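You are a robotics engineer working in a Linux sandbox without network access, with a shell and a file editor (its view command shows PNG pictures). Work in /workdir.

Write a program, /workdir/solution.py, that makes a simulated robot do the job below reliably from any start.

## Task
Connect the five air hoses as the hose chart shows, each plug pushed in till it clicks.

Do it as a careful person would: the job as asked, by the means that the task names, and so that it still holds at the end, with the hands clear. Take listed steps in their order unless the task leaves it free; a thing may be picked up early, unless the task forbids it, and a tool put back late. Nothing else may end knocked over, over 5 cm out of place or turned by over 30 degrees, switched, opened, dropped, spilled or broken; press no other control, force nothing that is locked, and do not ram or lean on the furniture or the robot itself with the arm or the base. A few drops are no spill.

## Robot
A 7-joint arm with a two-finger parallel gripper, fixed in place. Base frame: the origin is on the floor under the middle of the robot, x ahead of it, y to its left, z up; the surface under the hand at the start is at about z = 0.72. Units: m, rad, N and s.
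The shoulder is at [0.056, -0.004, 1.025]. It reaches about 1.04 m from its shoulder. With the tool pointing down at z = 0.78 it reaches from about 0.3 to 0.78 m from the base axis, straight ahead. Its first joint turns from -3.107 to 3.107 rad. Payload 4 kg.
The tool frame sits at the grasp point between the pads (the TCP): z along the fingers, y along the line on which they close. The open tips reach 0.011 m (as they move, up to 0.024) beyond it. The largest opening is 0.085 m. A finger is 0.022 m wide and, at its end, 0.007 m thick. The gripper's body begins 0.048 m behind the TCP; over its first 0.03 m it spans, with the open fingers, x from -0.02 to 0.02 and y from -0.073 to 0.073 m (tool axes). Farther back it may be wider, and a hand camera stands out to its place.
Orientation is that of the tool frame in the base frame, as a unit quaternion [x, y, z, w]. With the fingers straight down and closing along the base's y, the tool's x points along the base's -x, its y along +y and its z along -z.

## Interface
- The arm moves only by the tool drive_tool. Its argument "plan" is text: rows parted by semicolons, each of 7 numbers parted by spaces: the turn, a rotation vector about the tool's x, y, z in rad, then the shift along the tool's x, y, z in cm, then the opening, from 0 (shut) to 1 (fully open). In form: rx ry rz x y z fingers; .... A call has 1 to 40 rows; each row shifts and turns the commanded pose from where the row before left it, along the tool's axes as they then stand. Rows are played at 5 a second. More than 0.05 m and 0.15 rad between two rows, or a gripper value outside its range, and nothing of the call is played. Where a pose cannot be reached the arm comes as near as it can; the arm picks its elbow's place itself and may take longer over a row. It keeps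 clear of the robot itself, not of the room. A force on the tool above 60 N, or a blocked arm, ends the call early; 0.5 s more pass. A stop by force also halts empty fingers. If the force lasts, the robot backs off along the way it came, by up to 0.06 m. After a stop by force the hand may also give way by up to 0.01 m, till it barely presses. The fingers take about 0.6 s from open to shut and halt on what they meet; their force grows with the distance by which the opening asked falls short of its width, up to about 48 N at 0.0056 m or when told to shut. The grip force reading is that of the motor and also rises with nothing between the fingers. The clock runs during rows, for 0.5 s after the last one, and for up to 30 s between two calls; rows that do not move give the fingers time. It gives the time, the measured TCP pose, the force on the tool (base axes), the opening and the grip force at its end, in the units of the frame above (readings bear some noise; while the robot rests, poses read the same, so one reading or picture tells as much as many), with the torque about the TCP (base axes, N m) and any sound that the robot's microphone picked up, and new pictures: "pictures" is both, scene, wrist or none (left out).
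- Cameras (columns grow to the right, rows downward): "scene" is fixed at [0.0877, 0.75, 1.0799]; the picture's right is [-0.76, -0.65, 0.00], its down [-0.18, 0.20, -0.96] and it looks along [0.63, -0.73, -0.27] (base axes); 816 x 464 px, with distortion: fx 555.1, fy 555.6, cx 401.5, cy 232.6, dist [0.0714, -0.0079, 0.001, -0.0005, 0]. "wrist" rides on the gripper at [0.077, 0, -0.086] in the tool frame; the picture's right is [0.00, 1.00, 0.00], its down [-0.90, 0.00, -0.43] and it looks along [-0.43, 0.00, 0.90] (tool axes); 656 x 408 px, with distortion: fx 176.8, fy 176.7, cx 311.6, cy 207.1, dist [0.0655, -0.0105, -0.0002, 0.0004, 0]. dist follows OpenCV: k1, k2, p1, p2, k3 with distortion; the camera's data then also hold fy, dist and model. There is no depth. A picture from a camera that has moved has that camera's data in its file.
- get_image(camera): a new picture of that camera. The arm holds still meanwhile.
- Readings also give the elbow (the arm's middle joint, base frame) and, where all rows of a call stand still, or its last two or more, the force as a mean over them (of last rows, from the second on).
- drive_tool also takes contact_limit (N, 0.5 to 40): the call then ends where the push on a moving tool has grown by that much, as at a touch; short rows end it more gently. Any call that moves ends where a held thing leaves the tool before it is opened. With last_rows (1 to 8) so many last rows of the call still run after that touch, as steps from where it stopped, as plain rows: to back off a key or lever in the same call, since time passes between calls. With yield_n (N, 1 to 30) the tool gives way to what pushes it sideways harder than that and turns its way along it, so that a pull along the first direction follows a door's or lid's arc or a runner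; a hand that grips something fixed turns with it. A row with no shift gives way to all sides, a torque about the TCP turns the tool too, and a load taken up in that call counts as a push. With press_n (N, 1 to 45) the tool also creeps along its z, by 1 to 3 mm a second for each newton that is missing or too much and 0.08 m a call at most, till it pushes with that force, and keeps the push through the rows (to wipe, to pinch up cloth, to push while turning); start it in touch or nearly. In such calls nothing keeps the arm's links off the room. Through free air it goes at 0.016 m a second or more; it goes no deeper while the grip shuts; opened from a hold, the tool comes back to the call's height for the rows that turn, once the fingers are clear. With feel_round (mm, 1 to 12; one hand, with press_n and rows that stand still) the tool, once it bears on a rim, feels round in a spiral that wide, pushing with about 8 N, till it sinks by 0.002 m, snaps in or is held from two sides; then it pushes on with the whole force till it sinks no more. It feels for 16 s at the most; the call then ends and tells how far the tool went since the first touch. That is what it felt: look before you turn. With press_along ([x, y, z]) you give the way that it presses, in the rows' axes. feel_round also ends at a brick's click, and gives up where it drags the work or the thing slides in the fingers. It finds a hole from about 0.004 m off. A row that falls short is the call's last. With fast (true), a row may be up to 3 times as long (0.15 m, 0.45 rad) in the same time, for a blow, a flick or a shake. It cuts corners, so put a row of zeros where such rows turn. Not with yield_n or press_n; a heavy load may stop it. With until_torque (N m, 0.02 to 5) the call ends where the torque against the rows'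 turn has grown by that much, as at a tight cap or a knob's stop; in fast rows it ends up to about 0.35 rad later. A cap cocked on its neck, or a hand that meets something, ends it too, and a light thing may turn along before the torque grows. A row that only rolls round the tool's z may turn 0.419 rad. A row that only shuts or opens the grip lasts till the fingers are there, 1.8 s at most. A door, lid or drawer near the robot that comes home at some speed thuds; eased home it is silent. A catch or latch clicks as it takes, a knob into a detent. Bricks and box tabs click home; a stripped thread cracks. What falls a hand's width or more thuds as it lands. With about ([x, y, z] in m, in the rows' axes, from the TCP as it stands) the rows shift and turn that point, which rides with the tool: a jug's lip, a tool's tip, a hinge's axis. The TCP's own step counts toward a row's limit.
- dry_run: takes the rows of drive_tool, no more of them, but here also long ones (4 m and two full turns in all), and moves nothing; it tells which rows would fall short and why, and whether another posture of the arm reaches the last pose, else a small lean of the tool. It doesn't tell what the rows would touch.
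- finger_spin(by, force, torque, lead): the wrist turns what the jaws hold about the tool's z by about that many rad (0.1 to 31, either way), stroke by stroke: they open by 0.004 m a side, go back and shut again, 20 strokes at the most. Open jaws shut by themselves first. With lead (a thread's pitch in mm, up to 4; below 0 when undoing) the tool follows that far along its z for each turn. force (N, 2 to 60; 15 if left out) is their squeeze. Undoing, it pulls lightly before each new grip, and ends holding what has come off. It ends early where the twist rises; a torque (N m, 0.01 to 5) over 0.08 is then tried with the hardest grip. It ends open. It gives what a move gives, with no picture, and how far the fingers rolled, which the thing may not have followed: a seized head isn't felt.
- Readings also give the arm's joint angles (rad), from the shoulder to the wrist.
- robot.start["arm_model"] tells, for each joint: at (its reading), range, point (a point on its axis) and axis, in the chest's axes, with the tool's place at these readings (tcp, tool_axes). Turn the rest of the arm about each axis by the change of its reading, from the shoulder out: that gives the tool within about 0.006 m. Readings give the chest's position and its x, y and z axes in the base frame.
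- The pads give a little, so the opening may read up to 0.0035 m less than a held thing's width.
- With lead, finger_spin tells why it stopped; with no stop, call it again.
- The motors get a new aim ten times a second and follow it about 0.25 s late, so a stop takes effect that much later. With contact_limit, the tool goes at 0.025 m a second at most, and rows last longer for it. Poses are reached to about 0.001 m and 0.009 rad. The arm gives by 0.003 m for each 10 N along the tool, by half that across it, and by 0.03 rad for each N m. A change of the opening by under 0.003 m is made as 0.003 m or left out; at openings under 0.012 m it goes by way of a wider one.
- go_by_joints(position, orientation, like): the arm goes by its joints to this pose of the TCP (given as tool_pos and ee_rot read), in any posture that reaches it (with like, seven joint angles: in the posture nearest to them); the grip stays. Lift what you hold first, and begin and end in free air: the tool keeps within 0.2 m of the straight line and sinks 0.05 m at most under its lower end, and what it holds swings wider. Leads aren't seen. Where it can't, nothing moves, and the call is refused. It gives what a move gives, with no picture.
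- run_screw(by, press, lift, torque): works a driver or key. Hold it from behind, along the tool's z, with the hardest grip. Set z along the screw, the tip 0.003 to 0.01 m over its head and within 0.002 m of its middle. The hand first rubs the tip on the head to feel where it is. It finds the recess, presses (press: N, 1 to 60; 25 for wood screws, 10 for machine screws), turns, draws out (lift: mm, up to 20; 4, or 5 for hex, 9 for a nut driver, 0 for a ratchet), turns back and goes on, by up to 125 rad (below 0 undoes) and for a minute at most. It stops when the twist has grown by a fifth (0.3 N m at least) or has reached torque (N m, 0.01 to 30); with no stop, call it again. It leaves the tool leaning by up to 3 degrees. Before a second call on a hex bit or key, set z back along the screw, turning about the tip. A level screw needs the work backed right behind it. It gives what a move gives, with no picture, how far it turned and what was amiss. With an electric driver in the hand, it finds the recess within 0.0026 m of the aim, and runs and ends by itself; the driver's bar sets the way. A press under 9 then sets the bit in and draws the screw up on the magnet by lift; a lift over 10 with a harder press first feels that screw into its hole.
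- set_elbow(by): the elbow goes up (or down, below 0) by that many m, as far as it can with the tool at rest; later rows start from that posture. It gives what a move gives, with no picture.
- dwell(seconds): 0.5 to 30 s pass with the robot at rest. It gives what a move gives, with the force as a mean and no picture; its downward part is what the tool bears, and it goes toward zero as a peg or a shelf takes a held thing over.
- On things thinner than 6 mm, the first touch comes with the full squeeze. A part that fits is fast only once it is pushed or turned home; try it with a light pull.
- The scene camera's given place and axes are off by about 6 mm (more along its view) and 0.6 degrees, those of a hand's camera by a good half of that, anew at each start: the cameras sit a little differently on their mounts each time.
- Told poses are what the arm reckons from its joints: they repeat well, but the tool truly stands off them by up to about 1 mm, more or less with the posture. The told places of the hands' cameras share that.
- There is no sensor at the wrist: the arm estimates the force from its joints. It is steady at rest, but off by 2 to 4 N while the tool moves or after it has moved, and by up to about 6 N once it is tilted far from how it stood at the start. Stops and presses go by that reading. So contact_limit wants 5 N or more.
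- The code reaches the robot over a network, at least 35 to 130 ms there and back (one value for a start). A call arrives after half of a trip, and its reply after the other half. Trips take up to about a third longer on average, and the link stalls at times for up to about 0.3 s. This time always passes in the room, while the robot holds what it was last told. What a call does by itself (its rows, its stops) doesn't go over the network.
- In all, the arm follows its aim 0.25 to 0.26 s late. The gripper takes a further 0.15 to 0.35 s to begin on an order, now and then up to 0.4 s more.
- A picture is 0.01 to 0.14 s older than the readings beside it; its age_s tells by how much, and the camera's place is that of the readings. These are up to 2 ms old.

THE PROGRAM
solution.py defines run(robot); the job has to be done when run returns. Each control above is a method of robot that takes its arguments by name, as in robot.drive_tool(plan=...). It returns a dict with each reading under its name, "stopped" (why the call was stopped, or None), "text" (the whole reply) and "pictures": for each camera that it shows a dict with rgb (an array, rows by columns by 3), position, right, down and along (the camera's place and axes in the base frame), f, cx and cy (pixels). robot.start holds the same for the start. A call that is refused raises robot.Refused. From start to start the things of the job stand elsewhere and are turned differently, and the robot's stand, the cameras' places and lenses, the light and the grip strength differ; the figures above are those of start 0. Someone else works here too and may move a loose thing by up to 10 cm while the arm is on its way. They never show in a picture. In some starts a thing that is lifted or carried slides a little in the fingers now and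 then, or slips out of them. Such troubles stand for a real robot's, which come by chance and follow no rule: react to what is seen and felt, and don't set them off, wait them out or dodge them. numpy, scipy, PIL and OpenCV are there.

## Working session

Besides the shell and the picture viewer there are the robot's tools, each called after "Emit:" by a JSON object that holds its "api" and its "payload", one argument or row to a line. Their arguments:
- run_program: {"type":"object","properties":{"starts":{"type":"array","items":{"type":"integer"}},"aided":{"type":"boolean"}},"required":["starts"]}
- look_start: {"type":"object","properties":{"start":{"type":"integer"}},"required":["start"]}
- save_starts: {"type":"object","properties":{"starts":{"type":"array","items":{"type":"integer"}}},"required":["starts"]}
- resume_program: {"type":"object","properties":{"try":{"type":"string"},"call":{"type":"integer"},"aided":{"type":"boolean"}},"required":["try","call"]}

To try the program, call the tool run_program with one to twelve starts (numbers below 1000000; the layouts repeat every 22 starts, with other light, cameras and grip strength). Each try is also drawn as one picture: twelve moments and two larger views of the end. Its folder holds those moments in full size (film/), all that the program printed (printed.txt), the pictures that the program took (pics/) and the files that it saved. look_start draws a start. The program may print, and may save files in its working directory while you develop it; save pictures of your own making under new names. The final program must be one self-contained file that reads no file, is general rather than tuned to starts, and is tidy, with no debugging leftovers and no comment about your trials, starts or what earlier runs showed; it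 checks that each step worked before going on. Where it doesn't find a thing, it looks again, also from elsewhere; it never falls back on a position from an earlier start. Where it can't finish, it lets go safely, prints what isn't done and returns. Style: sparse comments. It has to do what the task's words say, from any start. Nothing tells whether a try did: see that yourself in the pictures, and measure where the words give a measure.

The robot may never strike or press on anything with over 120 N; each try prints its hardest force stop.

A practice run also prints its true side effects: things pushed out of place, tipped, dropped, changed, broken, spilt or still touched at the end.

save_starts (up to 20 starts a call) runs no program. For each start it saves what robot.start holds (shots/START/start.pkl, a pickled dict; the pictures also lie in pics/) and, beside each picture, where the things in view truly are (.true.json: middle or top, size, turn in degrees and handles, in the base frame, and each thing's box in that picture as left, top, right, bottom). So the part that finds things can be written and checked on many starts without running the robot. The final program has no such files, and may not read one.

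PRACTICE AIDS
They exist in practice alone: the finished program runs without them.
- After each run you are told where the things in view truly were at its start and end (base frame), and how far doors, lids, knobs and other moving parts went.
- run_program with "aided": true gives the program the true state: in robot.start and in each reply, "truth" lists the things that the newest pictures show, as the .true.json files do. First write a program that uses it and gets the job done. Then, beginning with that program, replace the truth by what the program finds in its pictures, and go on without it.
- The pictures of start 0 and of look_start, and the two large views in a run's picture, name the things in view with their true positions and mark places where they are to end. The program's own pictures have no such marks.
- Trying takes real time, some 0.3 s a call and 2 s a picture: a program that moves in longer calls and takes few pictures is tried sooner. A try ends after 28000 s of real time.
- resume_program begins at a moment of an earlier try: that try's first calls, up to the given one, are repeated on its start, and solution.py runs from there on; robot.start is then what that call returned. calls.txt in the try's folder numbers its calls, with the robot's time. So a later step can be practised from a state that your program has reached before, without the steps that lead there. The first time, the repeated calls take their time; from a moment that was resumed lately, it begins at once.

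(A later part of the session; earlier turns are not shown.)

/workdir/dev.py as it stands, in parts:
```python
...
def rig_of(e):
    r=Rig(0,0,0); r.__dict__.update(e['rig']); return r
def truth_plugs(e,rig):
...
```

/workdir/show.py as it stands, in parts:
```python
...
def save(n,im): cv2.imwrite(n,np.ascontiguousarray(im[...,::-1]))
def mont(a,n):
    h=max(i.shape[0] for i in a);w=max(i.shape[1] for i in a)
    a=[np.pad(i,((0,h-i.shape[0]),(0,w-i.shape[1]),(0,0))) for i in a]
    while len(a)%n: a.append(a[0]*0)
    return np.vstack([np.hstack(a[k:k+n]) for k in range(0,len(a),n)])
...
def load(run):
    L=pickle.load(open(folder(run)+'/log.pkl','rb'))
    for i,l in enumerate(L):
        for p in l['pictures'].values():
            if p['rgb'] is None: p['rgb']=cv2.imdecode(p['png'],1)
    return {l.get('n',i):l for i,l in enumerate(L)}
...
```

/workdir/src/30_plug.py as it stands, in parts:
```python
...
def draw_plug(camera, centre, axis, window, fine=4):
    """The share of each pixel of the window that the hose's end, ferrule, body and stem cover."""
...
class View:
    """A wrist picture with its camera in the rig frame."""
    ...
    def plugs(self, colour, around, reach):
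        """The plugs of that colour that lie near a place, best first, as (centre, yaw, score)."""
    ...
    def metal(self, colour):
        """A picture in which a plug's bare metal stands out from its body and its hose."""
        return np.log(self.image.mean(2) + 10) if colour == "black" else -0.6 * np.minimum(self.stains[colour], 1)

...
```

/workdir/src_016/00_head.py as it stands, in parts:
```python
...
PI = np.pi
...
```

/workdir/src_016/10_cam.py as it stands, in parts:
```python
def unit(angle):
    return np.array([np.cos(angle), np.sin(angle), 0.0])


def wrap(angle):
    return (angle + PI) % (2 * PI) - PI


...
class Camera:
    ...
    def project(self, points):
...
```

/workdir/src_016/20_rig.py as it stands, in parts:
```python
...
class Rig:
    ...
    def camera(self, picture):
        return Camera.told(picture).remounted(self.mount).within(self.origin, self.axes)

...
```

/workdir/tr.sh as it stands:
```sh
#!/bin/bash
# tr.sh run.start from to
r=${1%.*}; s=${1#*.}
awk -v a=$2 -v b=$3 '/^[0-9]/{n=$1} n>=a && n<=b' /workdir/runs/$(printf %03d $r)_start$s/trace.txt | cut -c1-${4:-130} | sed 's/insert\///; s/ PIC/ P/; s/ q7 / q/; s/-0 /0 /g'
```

View /workdir/runs/019_start121/film.png

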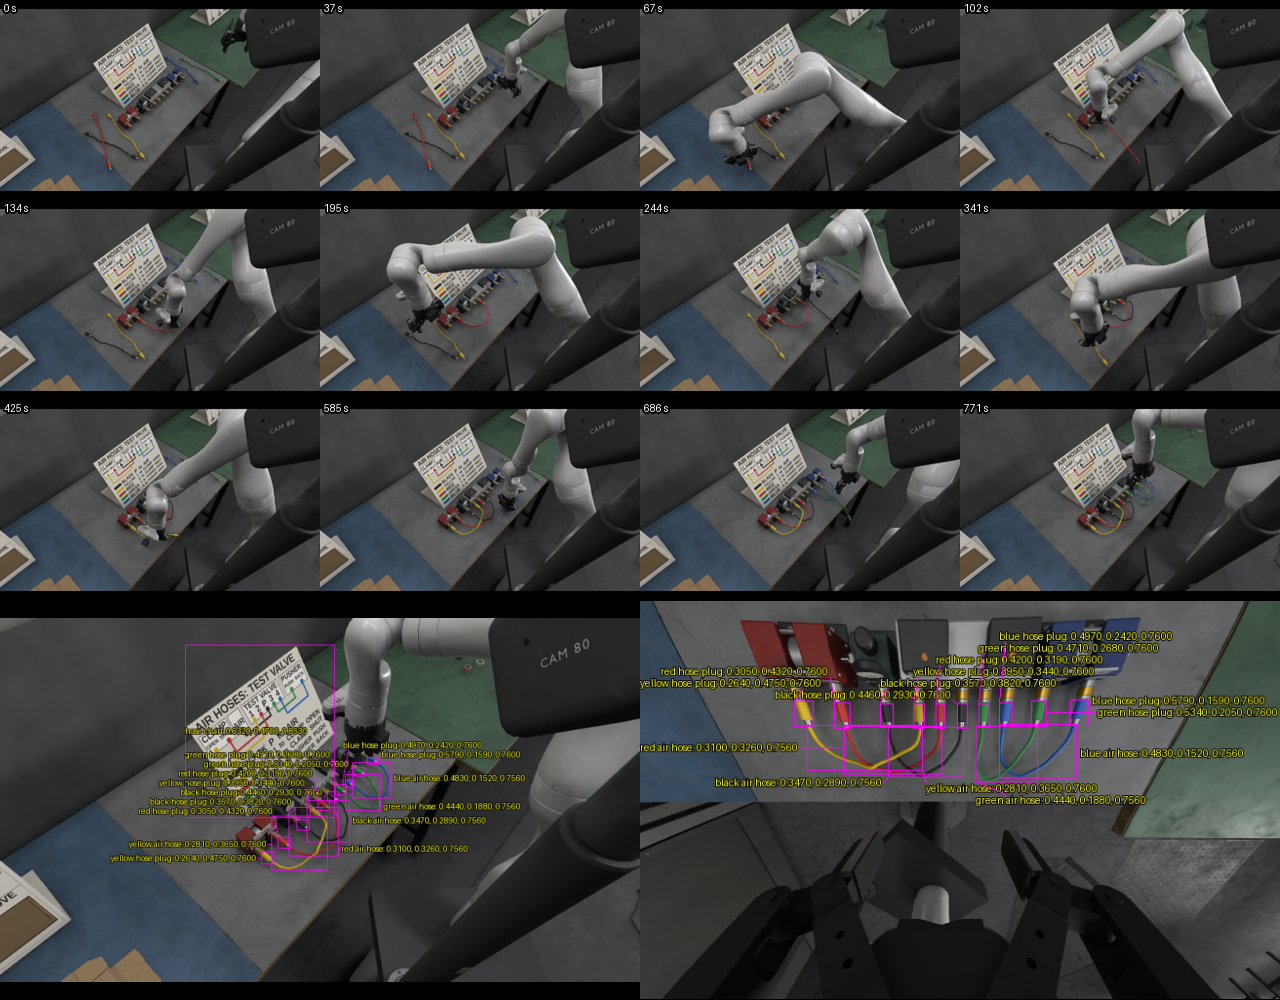

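Emit:
{"api": "run_program", "payload": {
  "starts": [135,137,139,140,141,142,144,145]
}}

```text
start 135: the program ran to its end; ended at 799 s after 313 calls; force stops 0; side effects: none; picture: runs/020_start135/film.png
truly, at the start (base frame, m): black air hose middle [0.249, 0.735, 0.727]; black hose plug middle [0.127, 0.67, 0.728], turned -63.0 degrees; black hose plug middle [0.37, 0.803, 0.728], turned 119.0 degrees; yellow air hose middle [0.245, 0.732, 0.724]; yellow hose plug middle [0.179, 0.6, 0.727], turned -30.0 degrees; yellow hose plug middle [0.305, 0.868, 0.727], turned 158.0 degrees; red air hose middle [0.164, 0.724, 0.724]; red hose plug middle [0.097, 0.592, 0.727], turned -30.0 degrees; red hose plug middle [0.217, 0.863, 0.727], turned 162.0 degrees; green air hose middle [0.739, 0.291, 0.724]; green hose plug middle [0.672, 0.17, 0.727], turned -29.0 degrees; green hose plug middle [0.806, 0.413, 0.727], turned 152.0 degrees; blue air hose middle [0.69, 0.23, 0.727]; blue hose plug middle [0.572, 0.158, 0.728], turned -55.0 degrees; blue hose plug middle [0.816, 0.288, 0.728], turned 111.0 degrees
truly, at the end (base frame, m): black air hose middle [0.317, 0.39, 0.764]; black hose plug middle [0.321, 0.488, 0.76], turned -46.0 degrees; black hose plug middle [0.41, 0.399, 0.76], turned -46.0 degrees; yellow air hose middle [0.245, 0.472, 0.753]; yellow hose plug middle [0.228, 0.581, 0.76], turned 136.0 degrees; yellow hose plug middle [0.359, 0.45, 0.76], turned 134.0 degrees; red air hose middle [0.273, 0.433, 0.758]; red hose plug middle [0.27, 0.539, 0.76], turned 136.0 degrees; red hose plug middle [0.384, 0.425, 0.76], turned 133.0 degrees; green air hose middle [0.408, 0.294, 0.757]; green hose plug middle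 [0.498, 0.31, 0.76], turned 135.0 degrees; green hose plug middle [0.436, 0.374, 0.76], turned 135.0 degrees; blue air hose middle [0.447, 0.258, 0.756]; blue hose plug middle [0.543, 0.265, 0.76], turned 134.0 degrees; blue hose plug middle [0.461, 0.348, 0.76], turned 135.0 degrees; hose chart middle [0.534, 0.614, 0.853], turned -38.0 degrees
truly, parts that move: card tray right inner wall turns from 90 (shut) to 0 (open) degrees: 0 at the start, 0 to 0 on the way, 0 at the end
136   MISHAP black a pose is out of reach

start 137: the program ran to its end; ended at 722 s after 297 calls; force stops 0; side effects: none; picture: runs/020_start137/film.png
truly, at the start (base frame, m): black air hose middle [0.217, 0.573, 0.724]; black hose plug middle [0.118, 0.476, 0.727], turned -46.0 degrees; black hose plug middle [0.315, 0.671, 0.727], turned 133.0 degrees; yellow air hose middle [0.251, 0.449, 0.725]; yellow hose plug middle [0.13, 0.363, 0.727], turned -53.0 degrees; yellow hose plug middle [0.378, 0.526, 0.728], turned 120.0 degrees; red air hose middle [0.244, 0.48, 0.726]; red hose plug middle [0.21, 0.336, 0.728], turned 168.0 degrees; red hose plug middle [0.287, 0.623, 0.728], turned -19.0 degrees; green air hose middle [0.744, 0.015, 0.724]; green hose plug middle [0.655, -0.091, 0.727], turned -40.0 degrees; green hose plug middle [0.833, 0.122, 0.727], turned 140.0 degrees; blue air hose middle [0.737, 0.102, 0.724]; blue hose plug middle [0.652, -0.007, 0.727], turned -37.0 degrees; blue hose plug middle [0.82, 0.213, 0.727], turned 143.0 degrees; hose chart middle [0.621, 0.365, 0.853], turned -48.0 degrees
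truly, at the end (base frame, m): black air hose middle [0.346, 0.22, 0.762]; black hose plug middle [0.446, 0.223, 0.76], turned 134.0 degrees; black hose plug middle [0.356, 0.311, 0.76], turned 136.0 degrees; yellow air hose middle [0.28, 0.295, 0.757]; yellow hose plug middle [0.263, 0.404, 0.76], turned 136.0 degrees; yellow hose plug middle [0.394, 0.273, 0.76], turned 134.0 degrees; red air hose middle [0.315, 0.251, 0.758]; red hose plug middle [0.42, 0.248, 0.76], turned -46.0 degrees; red hose plug middle [0.306, 0.362, 0.76], turned -45.0 degrees; green air hose middle [0.443, 0.117, 0.757]; green hose plug middle [0.534, 0.133, 0.76], turned 135.0 degrees; green hose plug middle [0.471, 0.197, 0.76], turned 135.0 degrees; blue air hose middle [0.483, 0.081, 0.757]; blue hose plug middle [0.579, 0.089, 0.76], turned 134.0 degrees; blue hose plug middle [0.497, 0.171, 0.76], turned 135.0 degrees; hose chart middle [0.621, 0.365, 0.853], turned -48.0 degrees
truly, parts that move: card tray right inner wall turns from 90 (shut) to 0 (open) degrees: 0 at the start, 0 to 0 on the way, 0 at the end

start 139: the program ran to its end; ended at 762 s after 316 calls; force stops 0; side effects: none; picture: runs/020_start139/film.png
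truly, at the start (base frame, m): black air hose middle [0.112, 0.74, 0.724]; black hose plug middle [0.011, 0.645, 0.727], turned -46.0 degrees; black hose plug middle [0.211, 0.836, 0.727], turned 134.0 degrees; yellow air hose middle [0.154, 0.628, 0.724]; yellow hose plug middle [0.042, 0.531, 0.727], turned -49.0 degrees; yellow hose plug middle [0.266, 0.727, 0.727], turned 132.0 degrees; red air hose middle [0.156, 0.689, 0.724]; red hose plug middle [0.03, 0.61, 0.727], turned -58.0 degrees; red hose plug middle [0.281, 0.768, 0.727], turned 122.0 degrees; green air hose middle [0.617, 0.268, 0.724]; green hose plug middle [0.538, 0.155, 0.727], turned -37.0 degrees; green hose plug middle [0.691, 0.385, 0.727], turned 148.0 degrees; blue air hose middle [0.611, 0.232, 0.729]; blue hose plug middle [0.494, 0.156, 0.728], turned 122.0 degrees; blue hose plug middle [0.729, 0.305, 0.728], turned -58.0 degrees
truly, at the end (base frame, m): black air hose middle [0.241, 0.395, 0.763]; black hose plug middle [0.251, 0.488, 0.76], turned 136.0 degrees; black hose plug middle [0.339, 0.398, 0.76], turned 135.0 degrees; yellow air hose middle [0.175, 0.472, 0.752]; yellow hose plug middle [0.158, 0.581, 0.76], turned 136.0 degrees; yellow hose plug middle [0.288, 0.45, 0.76], turned 134.0 degrees; red air hose middle [0.203, 0.434, 0.758]; red hose plug middle [0.2, 0.539, 0.76], turned 136.0 degrees; red hose plug middle [0.314, 0.425, 0.76], turned 134.0 degrees; green air hose middle [0.338, 0.293, 0.76]; green hose plug middle [0.428, 0.311, 0.76], turned 135.0 degrees; green hose plug middle [0.365, 0.374, 0.76], turned 135.0 degrees; blue air hose middle [0.38, 0.253, 0.758]; blue hose plug middle [0.473, 0.265, 0.76], turned -46.0 degrees; blue hose plug middle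 [0.391, 0.348, 0.76], turned -45.0 degrees
truly, parts that move: card tray right inner wall turns from 90 (shut) to 0 (open) degrees: 0 at the start, 0 to 0 on the way, 0 at the end
223   MISHAP blue stopped in row 5: the held thing left the tool; the commanded pose is

start 140: the program ran to its end; ended at 749 s after 299 calls; force stops 0; side effects: none; picture: runs/020_start140/film.png
truly, at the start (base frame, m): black air hose middle [0.702, 0.439, 0.724]; black hose plug middle [0.571, 0.485, 0.727], turned -108.0 degrees; black hose plug middle [0.833, 0.394, 0.727], turned 70.0 degrees; yellow air hose middle [0.619, 0.364, 0.724]; yellow hose plug middle [0.47, 0.369, 0.727], turned -92.0 degrees; yellow hose plug middle [0.767, 0.357, 0.727], turned 88.0 degrees; red air hose middle [0.633, 0.375, 0.727]; red hose plug middle [0.49, 0.419, 0.728], turned -106.0 degrees; red hose plug middle [0.771, 0.323, 0.728], turned 68.0 degrees; green air hose middle [0.71, -0.187, 0.724]; green hose plug middle [0.572, -0.199, 0.727], turned -85.0 degrees; green hose plug middle [0.848, -0.176, 0.727], turned 95.0 degrees; blue air hose middle [0.618, -0.233, 0.724]; blue hose plug middle [0.48, -0.221, 0.727], turned -94.0 degrees
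truly, at the end (base frame, m): black air hose middle [0.5, 0.109, 0.763]; black hose plug middle [0.572, 0.168, 0.76], turned 91.0 degrees; black hose plug middle [0.572, 0.042, 0.76], turned 90.0 degrees; yellow air hose middle [0.506, 0.21, 0.755]; yellow hose plug middle [0.572, 0.3, 0.76], turned 91.0 degrees; yellow hose plug middle [0.571, 0.115, 0.76], turned 89.0 degrees; red air hose middle [0.5, 0.16, 0.755]; red hose plug middle [0.572, 0.24, 0.76], turned 91.0 degrees; red hose plug middle [0.572, 0.078, 0.76], turned 90.0 degrees; green air hose middle [0.498, -0.026, 0.752]; green hose plug middle [0.571, -0.083, 0.76], turned 89.0 degrees; green hose plug middle [0.572, 0.006, 0.76], turned 88.0 degrees; blue air hose middle [0.499, -0.083, 0.761]; blue hose plug middle [0.571, -0.147, 0.76], turned 89.0 degrees; blue hose plug middle [0.572, -0.03, 0.76], turned 92.0 degrees
truly, parts that move: card tray right inner wall turns from 90 (shut) to 0 (open) degrees: 0 at the start, 0 to 0 on the way, 0 at the end; card tray right wall top turns from 90 (shut) to 0 (open) degrees: 0 at the start, 0 to 0 on the way, 0 at the end; card tray right outer wall turns from 90 (shut) to 0 (open) degrees: 0 at the start, 0 to 0 on the way, 0 at the end; card tray right front ear turns from 90 (shut) to 0 (open) degrees: 0 at the start, 0 to 0 on the way, 0 at the end; card tray front wall turns from 90 (shut) to 0 (open) degrees: 0 at the start, 0 to 0 on the way, 0 at the end; card tray right back ear turns from 90 (shut) to 0 (open) degrees: 0 at the start, 0 to 0 on the way, 0 at the end

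start 141: the program ran to its end; ended at 824 s after 336 calls; force stops 0; side effects: none; picture: runs/020_start141/film.png
truly, at the start (base frame, m): black air hose middle [0.136, 0.596, 0.724]; black hose plug middle [0.035, 0.501, 0.727], turned -46.0 degrees; black hose plug middle [0.235, 0.692, 0.727], turned 134.0 degrees; yellow air hose middle [0.243, 0.517, 0.724]; yellow hose plug middle [0.127, 0.424, 0.727], turned -52.0 degrees; yellow hose plug middle [0.359, 0.611, 0.727], turned 129.0 degrees; red air hose middle [0.223, 0.575, 0.724]; red hose plug middle [0.102, 0.489, 0.727], turned -55.0 degrees; red hose plug middle [0.344, 0.661, 0.727], turned 125.0 degrees; green air hose middle [0.784, 0.167, 0.724]; green hose plug middle [0.711, 0.049, 0.727], turned -31.0 degrees; green hose plug middle [0.855, 0.285, 0.727], turned 149.0 degrees; blue air hose middle [0.645, 0.175, 0.724]; blue hose plug middle [0.522, 0.111, 0.727], turned -62.0 degrees; blue hose plug middle [0.766, 0.241, 0.727], turned 118.0 degrees; hose chart middle [0.613, 0.496, 0.853], turned -44.0 degrees
truly, at the end (base frame, m): black air hose middle [0.346, 0.291, 0.761]; black hose plug middle [0.446, 0.293, 0.76], turned 134.0 degrees; black hose plug middle [0.357, 0.382, 0.76], turned 135.0 degrees; yellow air hose middle [0.281, 0.366, 0.751]; yellow hose plug middle [0.263, 0.475, 0.76], turned 136.0 degrees; yellow hose plug middle [0.394, 0.344, 0.76], turned 133.0 degrees; red air hose middle [0.308, 0.33, 0.756]; red hose plug middle [0.306, 0.433, 0.76], turned 136.0 degrees; red hose plug middle [0.42, 0.318, 0.76], turned 135.0 degrees; green air hose middle [0.443, 0.188, 0.756]; green hose plug middle [0.534, 0.204, 0.76], turned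 135.0 degrees; green hose plug middle [0.471, 0.268, 0.76], turned 135.0 degrees; blue air hose middle [0.483, 0.152, 0.757]; blue hose plug middle [0.579, 0.159, 0.76], turned 134.0 degrees; blue hose plug middle [0.497, 0.242, 0.76], turned 134.0 degrees; hose chart middle [0.613, 0.496, 0.853], turned -44.0 degrees
truly, parts that move: card tray right inner wall turns from 90 (shut) to 0 (open) degrees: 0 at the start, 0 to 0 on the way, 0 at the end; card tray right wall top turns from 90 (shut) to 0 (open) degrees: 0 at the start, 0 to 0 on the way, 0 at the end; card tray right front ear turns from 90 (shut) to 0 (open) degrees: 0 at the start, 0 to 0 on the way, 0 at the end
133   MISHAP black the plug is not where it was
144   MISHAP black the plug is not where it was
155   MISHAP black the plug is not where it was

start 142: the program ran to its end; ended at 726 s after 299 calls; force stops 0; side effects: none; picture: runs/020_start142/film.png
truly, at the start (base frame, m): black air hose middle [0.432, 0.319, 0.724]; black hose plug middle [0.293, 0.324, 0.727], turned -92.0 degrees; black hose plug middle [0.57, 0.315, 0.727], turned 88.0 degrees; yellow air hose middle [0.553, 0.242, 0.724]; yellow hose plug middle [0.415, 0.189, 0.727], turned -70.0 degrees; yellow hose plug middle [0.692, 0.294, 0.727], turned 110.0 degrees; red air hose middle [0.579, 0.206, 0.728]; red hose plug middle [0.436, 0.249, 0.728], turned 73.0 degrees; red hose plug middle [0.723, 0.168, 0.727], turned -106.0 degrees; green air hose middle [0.508, -0.461, 0.724]; green hose plug middle [0.369, -0.46, 0.727], turned -90.0 degrees; green hose plug middle [0.646, -0.461, 0.727], turned 90.0 degrees; blue air hose middle [0.454, -0.391, 0.724]; blue hose plug middle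 [0.315, -0.393, 0.727], turned -89.0 degrees; blue hose plug middle [0.592, -0.386, 0.727], turned 91.0 degrees; hose chart middle [0.766, -0.178, 0.853], turned -88.0 degrees
truly, at the end (base frame, m): black air hose middle [0.35, -0.041, 0.757]; black hose plug middle [0.422, -0.108, 0.76], turned 89.0 degrees; black hose plug middle [0.422, 0.018, 0.76], turned 91.0 degrees; yellow air hose middle [0.357, 0.059, 0.761]; yellow hose plug middle [0.422, 0.15, 0.76], turned 91.0 degrees; yellow hose plug middle [0.422, -0.036, 0.76], turned 90.0 degrees; red air hose middle [0.35, 0.008, 0.757]; red hose plug middle [0.422, 0.09, 0.76], turned -90.0 degrees; red hose plug middle [0.422, -0.072, 0.76], turned 86.0 degrees; green air hose middle [0.346, -0.181, 0.756]; green hose plug middle [0.422, -0.233, 0.76], turned 90.0 degrees; green hose plug middle [0.421, -0.144, 0.76], turned 90.0 degrees; blue air hose middle [0.349, -0.234, 0.756]; blue hose plug middle [0.422, -0.297, 0.76], turned 90.0 degrees; blue hose plug middle [0.422, -0.18, 0.76], turned 89.0 degrees
truly, parts that move: card tray right inner wall turns from 90 (shut) to 0 (open) degrees: 0 at the start, 0 to 0 on the way, 0 at the end; card tray right wall top turns from 90 (shut) to 0 (open) degrees: 0 at the start, 0 to 0 on the way, 0 at the end; card tray right front ear turns from 90 (shut) to 0 (open) degrees: 0 at the start, 0 to 0 on the way, 0 at the end

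start 144: the program ran to its end; ended at 708 s after 291 calls; force stops 0; side effects: none; picture: runs/020_start144/film.png
truly, at the start (base frame, m): black air hose middle [0.215, 0.628, 0.724]; black hose plug middle [0.099, 0.552, 0.727], turned -57.0 degrees; black hose plug middle [0.33, 0.704, 0.727], turned 123.0 degrees; yellow air hose middle [0.203, 0.518, 0.724]; yellow hose plug middle [0.103, 0.408, 0.727], turned -42.0 degrees; yellow hose plug middle [0.304, 0.627, 0.727], turned 138.0 degrees; red air hose middle [0.156, 0.556, 0.724]; red hose plug middle [0.038, 0.465, 0.727], turned -52.0 degrees; red hose plug middle [0.273, 0.647, 0.727], turned 128.0 degrees; green air hose middle [0.675, 0.119, 0.727]; green hose plug middle [0.541, 0.081, 0.728], turned -73.0 degrees; green hose plug middle [0.808, 0.16, 0.728], turned 109.0 degrees; blue air hose middle [0.621, 0.058, 0.724]; blue hose plug middle [0.556, -0.064, 0.727], turned -28.0 degrees; blue hose plug middle [0.684, 0.182, 0.727], turned 152.0 degrees; hose chart middle [0.589, 0.537, 0.853], turned -57.0 degrees
truly, at the end (base frame, m): black air hose middle [0.311, 0.256, 0.762]; black hose plug middle [0.41, 0.258, 0.76], turned 134.0 degrees; black hose plug middle [0.321, 0.347, 0.76], turned 135.0 degrees; yellow air hose middle [0.245, 0.331, 0.752]; yellow hose plug middle [0.228, 0.44, 0.76], turned 136.0 degrees; yellow hose plug middle [0.359, 0.308, 0.76], turned 133.0 degrees; red air hose middle [0.273, 0.295, 0.757]; red hose plug middle [0.271, 0.397, 0.76], turned 136.0 degrees; red hose plug middle [0.385, 0.283, 0.76], turned 134.0 degrees; green air hose middle [0.407, 0.156, 0.753]; green hose plug middle [0.499, 0.169, 0.76], turned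 135.0 degrees; green hose plug middle [0.435, 0.231, 0.76], turned 127.0 degrees; blue air hose middle [0.447, 0.117, 0.763]; blue hose plug middle [0.544, 0.124, 0.76], turned 134.0 degrees; blue hose plug middle [0.461, 0.207, 0.76], turned 136.0 degrees
truly, parts that move: card tray right inner wall turns from 90 (shut) to 0 (open) degrees: 0 at the start, 0 to 0 on the way, 0 at the end

start 145: the program ran to its end; ended at 763 s after 306 calls; force stops 0; side effects: none; picture: runs/020_start145/film.png
truly, at the start (base frame, m): black air hose middle [0.259, 0.583, 0.727]; black hose plug middle [0.13, 0.535, 0.727], turned -72.0 degrees; black hose plug middle [0.382, 0.647, 0.728], turned 120.0 degrees; yellow air hose middle [0.363, 0.555, 0.724]; yellow hose plug middle [0.251, 0.459, 0.727], turned -52.0 degrees; red air hose middle [0.229, 0.553, 0.724]; red hose plug middle [0.149, 0.428, 0.727], turned -34.0 degrees; red hose plug middle [0.312, 0.675, 0.727], turned 144.0 degrees; green air hose middle [0.741, 0.052, 0.724]; green hose plug middle [0.643, -0.046, 0.727], turned -45.0 degrees; green hose plug middle [0.838, 0.151, 0.727], turned 135.0 degrees; blue air hose middle [0.739, 0.114, 0.724]; blue hose plug middle [0.638, 0.018, 0.727], turned -46.0 degrees; blue hose plug middle [0.838, 0.21, 0.727], turned 134.0 degrees; hose chart middle [0.613, 0.377, 0.853], turned -41.0 degrees
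truly, at the end (base frame, m): black air hose middle [0.349, 0.217, 0.759]; black hose plug middle [0.446, 0.222, 0.76], turned -46.0 degrees; black hose plug middle [0.357, 0.311, 0.76], turned 136.0 degrees; yellow air hose middle [0.282, 0.294, 0.764]; yellow hose plug middle [0.263, 0.404, 0.76], turned 136.0 degrees; yellow hose plug middle [0.395, 0.273, 0.76], turned 134.0 degrees; red air hose middle [0.31, 0.257, 0.753]; red hose plug middle [0.42, 0.248, 0.76], turned 134.0 degrees; red hose plug middle [0.306, 0.362, 0.76], turned 135.0 degrees; green air hose middle [0.444, 0.116, 0.757]; green hose plug middle [0.534, 0.133, 0.76], turned 135.0 degrees; green hose plug middle [0.471, 0.197, 0.76], turned 135.0 degrees; blue air hose middle [0.482, 0.081, 0.757]; blue hose plug middle [0.578, 0.088, 0.76], turned 134.0 degrees; blue hose plug middle [0.496, 0.171, 0.76], turned 134.0 degrees; hose chart middle [0.613, 0.377, 0.853], turned -41.0 degrees
truly, parts that move: card tray right inner wall turns from 90 (shut) to 0 (open) degrees: 0 at the start, 0 to 0 on the way, 0 at the end; card tray right wall top turns from 90 (shut) to 0 (open) degrees: 0 at the start, 0 to 0 on the way, 0 at the end; card tray right outer wall turns from 90 (shut) to 0 (open) degrees: 0 at the start, 0 to 0 on the way, 0 at the end; card tray right front ear turns from 90 (shut) to 0 (open) degrees: 0 at the start, 0 to 0 on the way, 0 at the end
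```

```bash
cd /workdir; ./tr.sh 20.135 128 146 210; echo; ./tr.sh 20.141 128 172 170 | grep -v survey; echo; ./tr.sh 20.139 217 236 150| grep -v survey
```

```text
128 325s let_go [-0.0311 0.0365 0.8658] 0 0 0 w21.9 F[1 1 0] q2.7 
129 332s next_hose/look_down [-0.0213 0.3599 0.9792] -180 0 0 w85.2 F[0 0 0] q-0.6 P
130 334s next_hose/look_down [-0.0908 0.3597 0.8703] -180 0 0 w85.2 F[0 0 -0] q-0.6 P
  plugs black [([-0.013, 0.472], 152, 0.72), ([0.019, 0.449], -45, 0.53), ([0.047, 0.444], 119, 0.45)]
  cost black 0.07 covered 0 grip 0.07 False
131 338s take [-0.0114 0.4653 0.8111] 152 -1 -4 w40.5 F[0 -1 0] q-1.1 P
  plugs black [([-0.013, 0.472], 153, 0.78)]
132 341s take [-0.0092 0.4680 0.7962] 153 -1 -4 w30.3 F[0 -1 1] q-1.1 
133 344s take [-0.0085 0.4681 0.7467] 153 -1 -4 w30.3 F[0 0 -0] q-1.1 
134 346s take [-0.0085 0.4682 0.7469] 153 -1 -4 w14.7 F[0 0 -0] q-1.1 P
  seat black True 0.0056 0.0191 1.3 2.62 
135 349s lift [-0.0401 0.4681 1.0702] 153 -5 -15 w14.7 F[0 0 -1] q-1.2 P
136 353s  [-0.0423 0.4673 1.0690] -171 -8 -7 w14.7 F[1 0 -0] q-0.6  out of reach, approached as far as the arm can: row 8 (row 8: joint 4 at its end (1 is at the shoulder); sho
  MISHAP black a pose is out of reach
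137 357s let_go_safely [-0.0996 0.4671 0.8099] -171 0 0 w14.7 F[1 2 -0] q-0.5 
138 360s let_go_safely [-0.0995 0.4668 0.7499] -171 0 0 w14.7 F[0 0 0] q-0.5 
139 362s let_go_safely [-0.0994 0.4667 0.7500] -171 0 0 w21.9 F[0 0 0] q-0.5 
140 364s let_go_safely [-0.0996 0.4676 0.8510] -171 0 0 w21.9 F[0 0 0] q-0.5 
141 368s survey/look_down [-0.0596 0.2498 0.8503] -180 0 0 w85.2 F[-1 0 0] q-0.2 P
142 370s survey/look_down [-0.0600 0.1797 0.8511] -180 0 0 w85.2 F[0 0 0] q-0.1 P
143 372s survey/look_down [-0.0598 0.0800 0.8508] -180 0 0 w85.2 F[0 0 1] q0.1 P
144 374s survey/look_down [-0.0607 -0.0004 0.8505] 180 0 0 w85.2 F[1 0 -0] q0.3 P
145 376s survey/look_down [-0.0594 -0.1004 0.8507] -180 0 0 w85.2 F[0 1 -0] q0.5 P
146 377s survey/look_down [-0.0604 -0.1805 0.8507] -180 0 0 w85.2 F[-1 1 0] q0.6 P
  survey P []
  survey AIR []
  survey 1 [-0.01 -0.01]
  survey OPEN [-0.01   -0.0105]
  survey 2 [-0.0105 -0.0105]
  survey SHUT [-0.0105 -0.0105]
  survey 3 []
  survey PUSH []
  survey 4 []
  survey BACK []

128 315s push [-0.0172 0.0363 0.7788] 0 0 0 w14.9 F[-1 0 -1] q2.7 
  INSERT red 2 True
129 317s let_go [-0.0172 0.0363 0.7788] 0 0 0 w21.9 F[-1 0 0] q2.7 
130 319s let_go [-0.0327 0.0364 0.8635] 0 0 0 w21.9 F[-1 -1 -1] q2.7 
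131 326s next_hose/look_down [-0.0209 0.3603 0.9809] -180 0 0 w85.3 F[0 1 -2] q-0.5 P
132 328s next_hose/look_down [-0.0908 0.3604 0.8708] -180 0 0 w85.3 F[-2 0 -1] q-0.6 P
  plugs black [([-0.154, 0.437], 180, 0.49)]
  cost black 0.0 covered 0 grip 0.0 False
133 332s take [-0.1488 0.4370 0.8104] 180 0 0 w40.5 F[-1 0 2] q-0.8 P
  plugs black []
  plugs black []
  MISHAP black the plug is not where it was
134 335s let_go_safely [-0.1486 0.4369 0.8107] 180 0 0 w40.5 F[-1 0 2] q-0.8 
135 337s let_go_safely [-0.1484 0.4366 0.8504] 180 0 0 w40.5 F[-2 1 -1] q-0.8 
142 353s next_hose/look_down [-0.0204 0.3609 0.9801] 180 0 0 w85.3 F[-2 0 -0] q-0.6 P
143 355s next_hose/look_down [-0.0901 0.3600 0.8701] 180 0 0 w85.3 F[-3 3 -2] q-0.7 P
  plugs black [([-0.154, 0.437], 178, 0.51)]
  cost black 1.5 covered 0 grip 0.0 False
144 359s take [-0.1488 0.4366 0.8106] 178 0 0 w40.5 F[-1 0 -2] q-0.9 P
  plugs black []
  plugs black []
  MISHAP black the plug is not where it was
145 363s let_go_safely [-0.1487 0.4366 0.8106] 178 0 0 w40.5 F[-1 0 -2] q-0.9 
146 364s let_go_safely [-0.1481 0.4368 0.8505] 178 0 0 w40.5 F[-2 0 -2] q-0.9 
153 381s next_hose/look_down [-0.0204 0.3608 0.9815] -180 0 0 w84.8 F[-1 0 -0] q-0.6 P
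154 383s next_hose/look_down [-0.0903 0.3600 0.8711] -180 0 0 w84.8 F[1 0 -1] q-0.7 P
  plugs black [([-0.154, 0.437], 179, 0.52)]
  cost black 3.0 covered 0 grip 0.0 False
155 387s take [-0.1488 0.4376 0.8107] 179 0 0 w40.0 F[0 0 1] q-0.9 P
  plugs black []
  plugs black []
  MISHAP black the plug is not where it was
156 390s let_go_safely [-0.1486 0.4375 0.8109] 179 0 0 w40.0 F[0 0 1] q-0.9 
157 392s let_go_safely [-0.1484 0.4378 0.8505] 179 0 0 w40.0 F[-3 0 -2] q-0.9 
164 408s next_hose/look_down [-0.0199 0.3604 0.9800] -180 0 0 w85.3 F[0 0 -1] q-0.6 P
165 410s next_hose/look_down [-0.0903 0.3602 0.8702] -180 0 0 w85.3 F[1 2 -0] q-0.7 P
  plugs black [([-0.154, 0.437], 180, 0.52)]
  cost black 4.5 covered 0 grip 0.0 False
166 414s take [-0.1482 0.4368 0.8100] 180 0 0 w40.0 F[-1 2 0] q-1.0 P
  plugs black [([-0.157, 0.443], -176, 0.43)]
167 416s take [-0.1505 0.4433 0.7951] -176 0 0 w30.0 F[-1 -1 -0] q-0.9 
168 419s take [-0.1501 0.4437 0.7454] -176 0 0 w30.0 F[-1 -1 -0] q-0.9 
169 421s take [-0.1500 0.4437 0.7456] -176 0 0 w14.9 F[-1 -1 0] q-0.9 P
  seat black True 0.0040 0.0179 0.1 2.52 
170 424s lift [-0.0405 0.4439 1.0700] -176 0 0 w14.9 F[-2 2 -1] q-0.7 P
171 431s  [0.0003 -0.0005 1.0697] 0 0 0 w15.1 F[-1 1 -2] q-2.8 
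172 434s  [-0.0856 -0.0000 0.8404] 0 0 0 w15.1 F[-2 1 -3] q-2.6 

217 535s fetch [-0.1294 -0.0476 0.7441] 125 0 0 w46.5 F[1 2 1] q-0.8 
218 537s fetch [-0.1351 -0.0476 0.7455] 83 0 0 w30.3 F[1 1 0] q-1.3 
219 539s fetch [-0.1351 -0.0476 0.7455] 83 0 0 w4.5 F[1 1 1] q-1.3 P
220 542s fetch [-0.1297 -0.0334 0.7441] 125 0 0 w46.5 F[0 1 0] q-0.8 
221 544s fetch [-0.1356 -0.0338 0.7460] 83 0 0 w30.3 F[1 0 -1] q-1.3 
222 546s fetch [-0.1356 -0.0338 0.7459] 83 0 0 w14.7 F[1 0 -1] q-1.3 P
  seat blue True 0.0096 0.0180 -0.1 2.11 
223 548s  [-0.1312 -0.0340 0.8111] 79 0 0 w0.0 F[0 1 1] q-1.5  stopped in row 5: the held thing left the tool; the commanded pose is now the 
  MISHAP blue stopped in row 5: the held thing left the tool; the commanded pose is now the measured one
224 550s let_go_safely [-0.1312 -0.0340 0.8111] 79 0 0 w21.9 F[0 1 0] q-1.5 
225 551s let_go_safely [-0.1317 -0.0339 0.8510] 79 0 0 w21.9 F[1 0 1] q-1.5 
232 567s fetch/pinch_hose/look_down [-0.1602 -0.1891 0.8706] 180 0 0 w85.2 F[0 -1 0] q0.3 P
  hose [-0.171 -0.182  0.725] 142 1.0 0.14
233 569s fetch/pinch_hose [-0.1717 -0.1814 0.7772] 142 0 0 w33.6 F[-1 0 -1] q-0.1 
234 571s fetch/pinch_hose [-0.1719 -0.1818 0.7466] 142 0 0 w33.6 F[0 0 0] q-0.1 
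235 573s fetch/pinch_hose [-0.1711 -0.1817 0.7470] 143 0 0 w4.5 F[2 0 1] q-0.1 
236 576s fetch [-0.1318 -0.1329 0.8206] 80 0 0 w4.5 F[5 -2 -5] q-1.2 
```

```bash
cd /workdir; python3 show.py 20.141 2 w131 w132 w133 w166; sed -n 1,60p dev.py
```

```text
import glob,pickle,json,sys
exec(''.join(open(f).read() for f in sorted(glob.glob('/workdir/src/[0-9]*.py'))))
from show import load,mont,save
def rig_of(e):
    r=Rig(0,0,0); r.__dict__.update(e['rig']); return r
def truth_plugs(e,rig):
    T=e.get('truth') or []
    loc=lambda c:(np.array(c)-rig.origin)@rig.axes
    out=[]
    for t in T:
        if t['name'].endswith('hose plug'):
            col=t['name'].split()[0]
            ends=[loc(c) for q in T if q['name']==col+' air hose' for c in q['corners']]
            c=loc(t['centre']);h=rad(t['yaw']-90)-rig.yaw
            if ends:
                en=min(ends,key=lambda q:np.linalg.norm(q-c))
                if (c-en)@unit(h)<0:h+=PI
            out.append((col,c,wrap(h),t['tilt']))
    return out
def note(*a): pass
```

View /workdir/v/a.png

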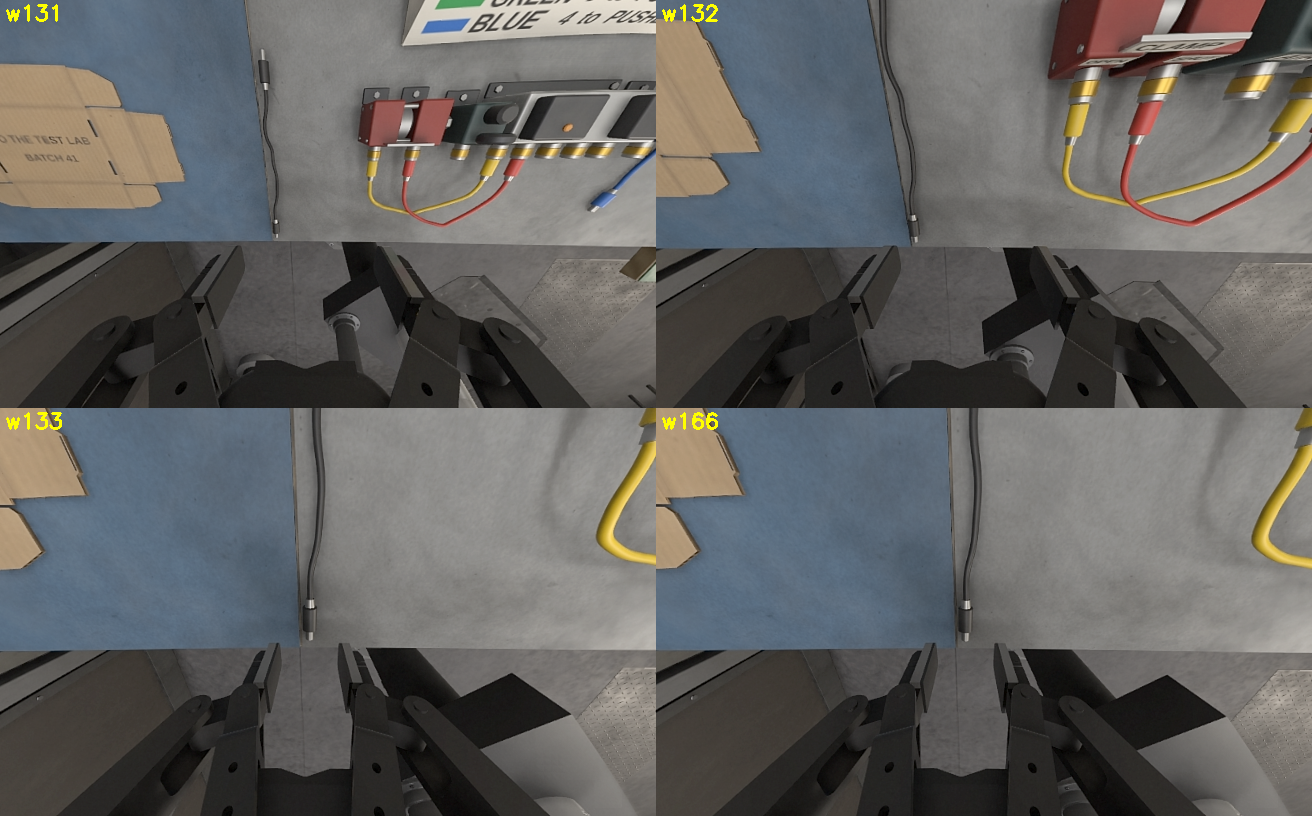

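```bash
cd /workdir; cat > t20.py <<'E'
# black lying-plug scores in near and hover views
exec(open('dev.py').read())
from multiprocessing import Pool
import os
def job(f):
    name=os.path.basename(f); run='%d.%s'%(int(name[:3]),name.split('start')[1])
    L=load(run); out=[]
    for n,e in L.items():
        if not e['pictures'] or 'rig' not in e or 'wrist' not in e['pictures']: continue
        rig=rig_of(e); p=(np.array(e['tool_pos'])-rig.origin)@rig.axes
        w=e.get('where','')
        h=p[2]-rig.table
        if 'next_hose' in w and h<0.2 and p[1]>0.1: around,reach,kind=(p[0]+0.03,p[1]),0.17,'near'
        elif w.endswith('take') and h>0.06 and p[1]>0.1: around,reach,kind=p[:2],0.12,'hover'
        else: continue
        T=[t for t in truth_plugs(e,rig) if t[0]=='black']
        if not e.get('truth') and run!='20.141': continue
        if run=='20.141': T=[('black',np.array([-0.157,0.443,0.728]),PI,90)]
        v=View(e,rig); F=[q for q in v.plugs('black',around,reach) if q[0][0]<0.08]
        true=[(round(float(s),2),round(1000*min(np.linalg.norm(c[:2]-t[1][:2]) for t in T),1)) for c,y,s in F if any(np.linalg.norm(c[:2]-t[1][:2])<0.012 and abs(wrap(y-t[2]))<0.5 for t in T)]
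        false=[(round(float(s),2)) for c,y,s in F if not any(np.linalg.norm(c[:2]-t[1][:2])<0.012 and abs(wrap(y-t[2]))<0.5 for t in T)]
        exp=[t for t in T if t[1][2]<rig.table+0.02 and t[1][0]<0.08 and np.abs(t[1][:2]-around).max()<reach]
        out.append((run,n,kind,true,max(false,default=0),len(exp)))
    return out
if __name__=='__main__':
    fs=sorted(glob.glob('runs/009_*')+glob.glob('runs/013_*')+glob.glob('runs/010_*')+['runs/020_start141'])
    R=sum(Pool(os.cpu_count()).map(job,fs),[])
    pickle.dump(R,open(sys.argv[1],'wb'))
    for kind in('near','hover'):
        t=np.array([s for r in R if r[2]==kind for s,_ in r[3]]); f=np.array([r[4] for r in R if r[2]==kind]); er=np.array([s for r in R if r[2]==kind for _,s in r[3]])
        print(kind,'expected',sum(r[5] for r in R if r[2]==kind),'true',len(t),np.sort(t)[:14],np.median(t),'err',np.percentile(er,[50,90,100]),'\n false',np.sort(f)[::-1][:14])
    print([r[1:5] for r in R if r[0]=='20.141'])
E
nproc; time python3 t20.py a.pkl
```

```text
2
near expected 31 true 31 [0.49 0.5  0.5  0.51 0.52 0.52 0.52 0.53 0.56 0.57 0.58 0.58 0.61 0.64] 0.64 err [1.3 6.7 7.1] 
 false [0.54 0.54 0.54 0.49 0.44 0.44 0.42 0.41 0.4  0.39 0.38 0.37 0.37 0.37]
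hover expected 23 true 21 [0.41 0.41 0.43 0.46 0.48 0.55 0.58 0.58 0.59 0.61 0.61 0.62 0.62 0.64] 0.61 err [1.4 7.4 8.1] 
 false [0.6  0.58 0.55 0.53 0.49 0.46 0.45 0.43 0.43 0.41 0.41 0.41 0.41 0.4 ]
[(17, 'near', [(0.52, np.float64(6.7))], 0.27), (18, 'hover', [(0.61, np.float64(6.7))], 0.43), (73, 'near', [(0.49, np.float64(7.1))], 0.32), (74, 'hover', [], 0.49), (132, 'near', [(0.5, np.float64(7.0))], 0.54), (133, 'hover', [(0.41, np.float64(8.1))], 0.41), (143, 'near', [(0.51, np.float64(6.7))], 0.32), (144, 'hover', [(0.41, np.float64(7.6))], 0.41), (154, 'near', [(0.52, np.float64(6.6))], 0.29), (155, 'hover', [(0.43, np.float64(7.4))], 0.32), (165, 'near', [(0.5, np.float64(6.9))], 0.27), (166, 'hover', [], 0.41)]
real	0m48.913s
user	1m20.820s
sys	0m0.874s
```

```bash
cd /workdir; cat > t21.py <<'E'
# gather black lying-plug views: (run, n, kind, entry, around, reach, truths)
exec(open('dev.py').read())
import os
S=[]
for f in sorted(glob.glob('runs/009_*')+glob.glob('runs/013_*')+glob.glob('runs/010_*')+glob.glob('runs/016_*')+glob.glob('runs/019_*')+glob.glob('runs/020_*')):
    name=os.path.basename(f); run='%d.%s'%(int(name[:3]),name.split('start')[1])
    L=load(run)
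    for n,e in L.items():
        if not e['pictures'] or 'rig' not in e or 'wrist' not in e['pictures']: continue
        rig=rig_of(e); p=(np.array(e['tool_pos'])-rig.origin)@rig.axes
        w=e.get('where',''); h=p[2]-rig.table
        if 'next_hose' in w and h<0.2 and p[1]>0.1: around,reach,kind=(p[0]+0.03,p[1]),0.17,'near'
        elif w.endswith('take') and h>0.06 and p[1]>0.1: around,reach,kind=p[:2],0.12,'hover'
        else: continue
        T=[t for t in truth_plugs(e,rig) if t[0]=='black'] if e.get('truth') else None
        S.append((run,n,kind,{k:e[k] for k in('pictures','gripper_width','rig')},around,reach,T))
for s in S:
    for p in s[3]['pictures'].values(): p.pop('png',None)
pickle.dump(S,open('lying.pkl','wb')); print(len(S),sum(s[6] is not None for s in S))
E
python3 t21.py
cat > t22.py <<'E'
exec(open('dev.py').read())
from multiprocessing import Pool
S=pickle.load(open('lying.pkl','rb'))
def job(k):
    run,n,kind,e,around,reach,T=S[k]; v=View(e,rig_of(e))
    return [(k,c,y,s) for c,y,s in v.plugs('black',around,reach) if c[0]<0.08 and s>0.3]
def crop(k,c,y,label):
    run,n,kind,e,around,reach,T=S[k]; cam=rig_of(e).camera(e['pictures']['wrist'])
    a,b=np.meshgrid(np.linspace(-0.045,0.035,120),np.linspace(-0.02,0.02,60))
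    px=cam.project(c+a[...,None]*unit(y)+b[...,None]*unit(y+PI/2)).astype(np.float32)
    im=cv2.remap(e['pictures']['wrist']['rgb'],px[...,0],px[...,1],cv2.INTER_CUBIC)
    im=(255*(im/255)**0.7).astype(np.uint8); cv2.putText(im,label,(1,9),0,0.33,(255,255,0),1)
    return np.pad(im,((0,2),(0,2),(0,0)))
if __name__=='__main__':
    C=sum(Pool(2).map(job,range(len(S))),[]); pickle.dump(C,open('cands.pkl','wb')); print(len(C))
    C.sort(key=lambda q:-q[3]); C=[q for q in C if q[3]<0.62]
    save('v/a.png',mont([crop(k,c,y,'%d %s %.2f'%(k,S[k][2][0],s)) for k,c,y,s in C[:165]],11))
E
time python3 t22.py
```

```text
194 62
333
real	1m45.814s
user	3m18.337s
sys	0m0.953s
```

View /workdir/v/a.png

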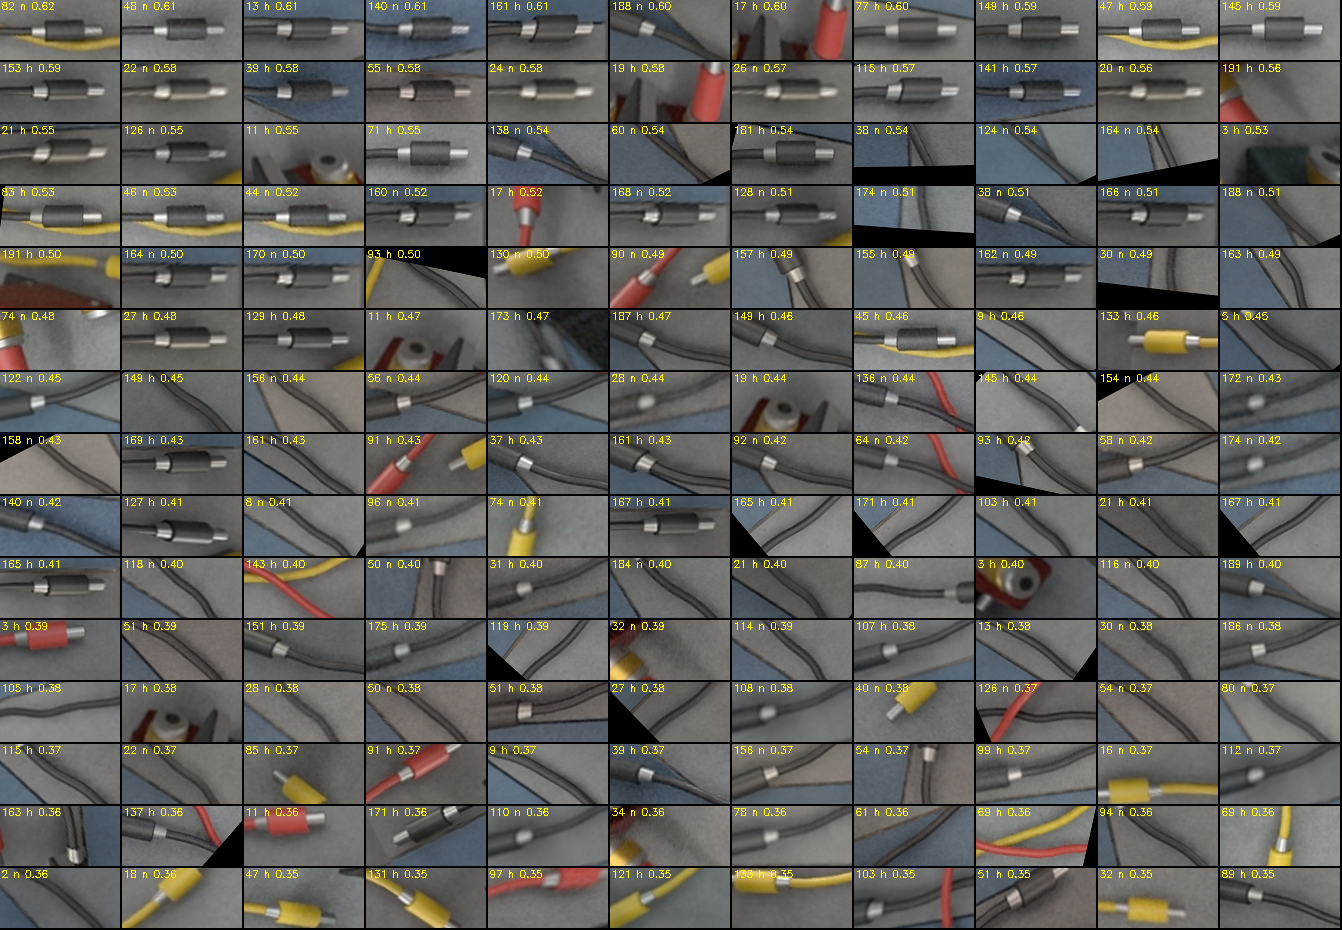

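```bash
cd /workdir; cat > t23.py <<'E'
exec(open('dev.py').read())
from t22 import S,crop
C=pickle.load(open('cands.pkl','rb'))
V={}
def parts(v,c,y):
    px=v.camera.project(c+np.outer([-0.042,0.026],unit(y)))
    low=np.maximum(px.min(0).astype(int)-12,0); high=np.minimum(px.max(0).astype(int)+13,v.free.shape[::-1])
    box=np.s_[low[1]:high[1],low[0]:high[0]]
    w=draw_plug(v.camera,c,unit(y),(*low,*(high-low)))**3*v.free[box][...,None]
    return (w*v.metal('black')[box][...,None]).sum((0,1))/(w.sum((0,1))+1e-6), (w[...,2]*v.stains['black'][box]).sum()/w[...,2].sum()
F=[]
for k,c,y,s in C:
    if k not in V: V={k:View(S[k][3],rig_of(S[k][3]))}
    (h,f,b,st),dark=parts(V[k],c,y)
    F.append((k,c,y,s,f-b,st-b,f-h,dark))
F.sort(key=lambda q:-min(q[4],q[5]))
print(len(F))
save('v/a.png',mont([crop(k,c,y,'%.2f %.2f %.2f %.1f'%(s,a,b,h)) for k,c,y,s,a,b,h,d in F[44:176]],11))
print(np.round([min(q[4],q[5]) for q in F[:44:4]],2), np.round([q[3] for q in F[:44]],2))
E
time python3 t23.py
```

```text
333
[0.97 0.95 0.94 0.93 0.92 0.91 0.9  0.9  0.89 0.89 0.89] [0.64 0.58 0.72 0.66 0.78 0.75 0.74 0.75 0.72 0.75 0.67 0.72 0.69 0.71
 0.52 0.7  0.51 0.75 0.75 0.68 0.52 0.73 0.71 0.61 0.67 0.59 0.5  0.74
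 0.71 0.64 0.61 0.73 0.76 0.68 0.7  0.72 0.76 0.49 0.58 0.5  0.8  0.73
 0.43 0.73]
real	0m26.834s
user	0m41.961s
sys	0m0.904s
```

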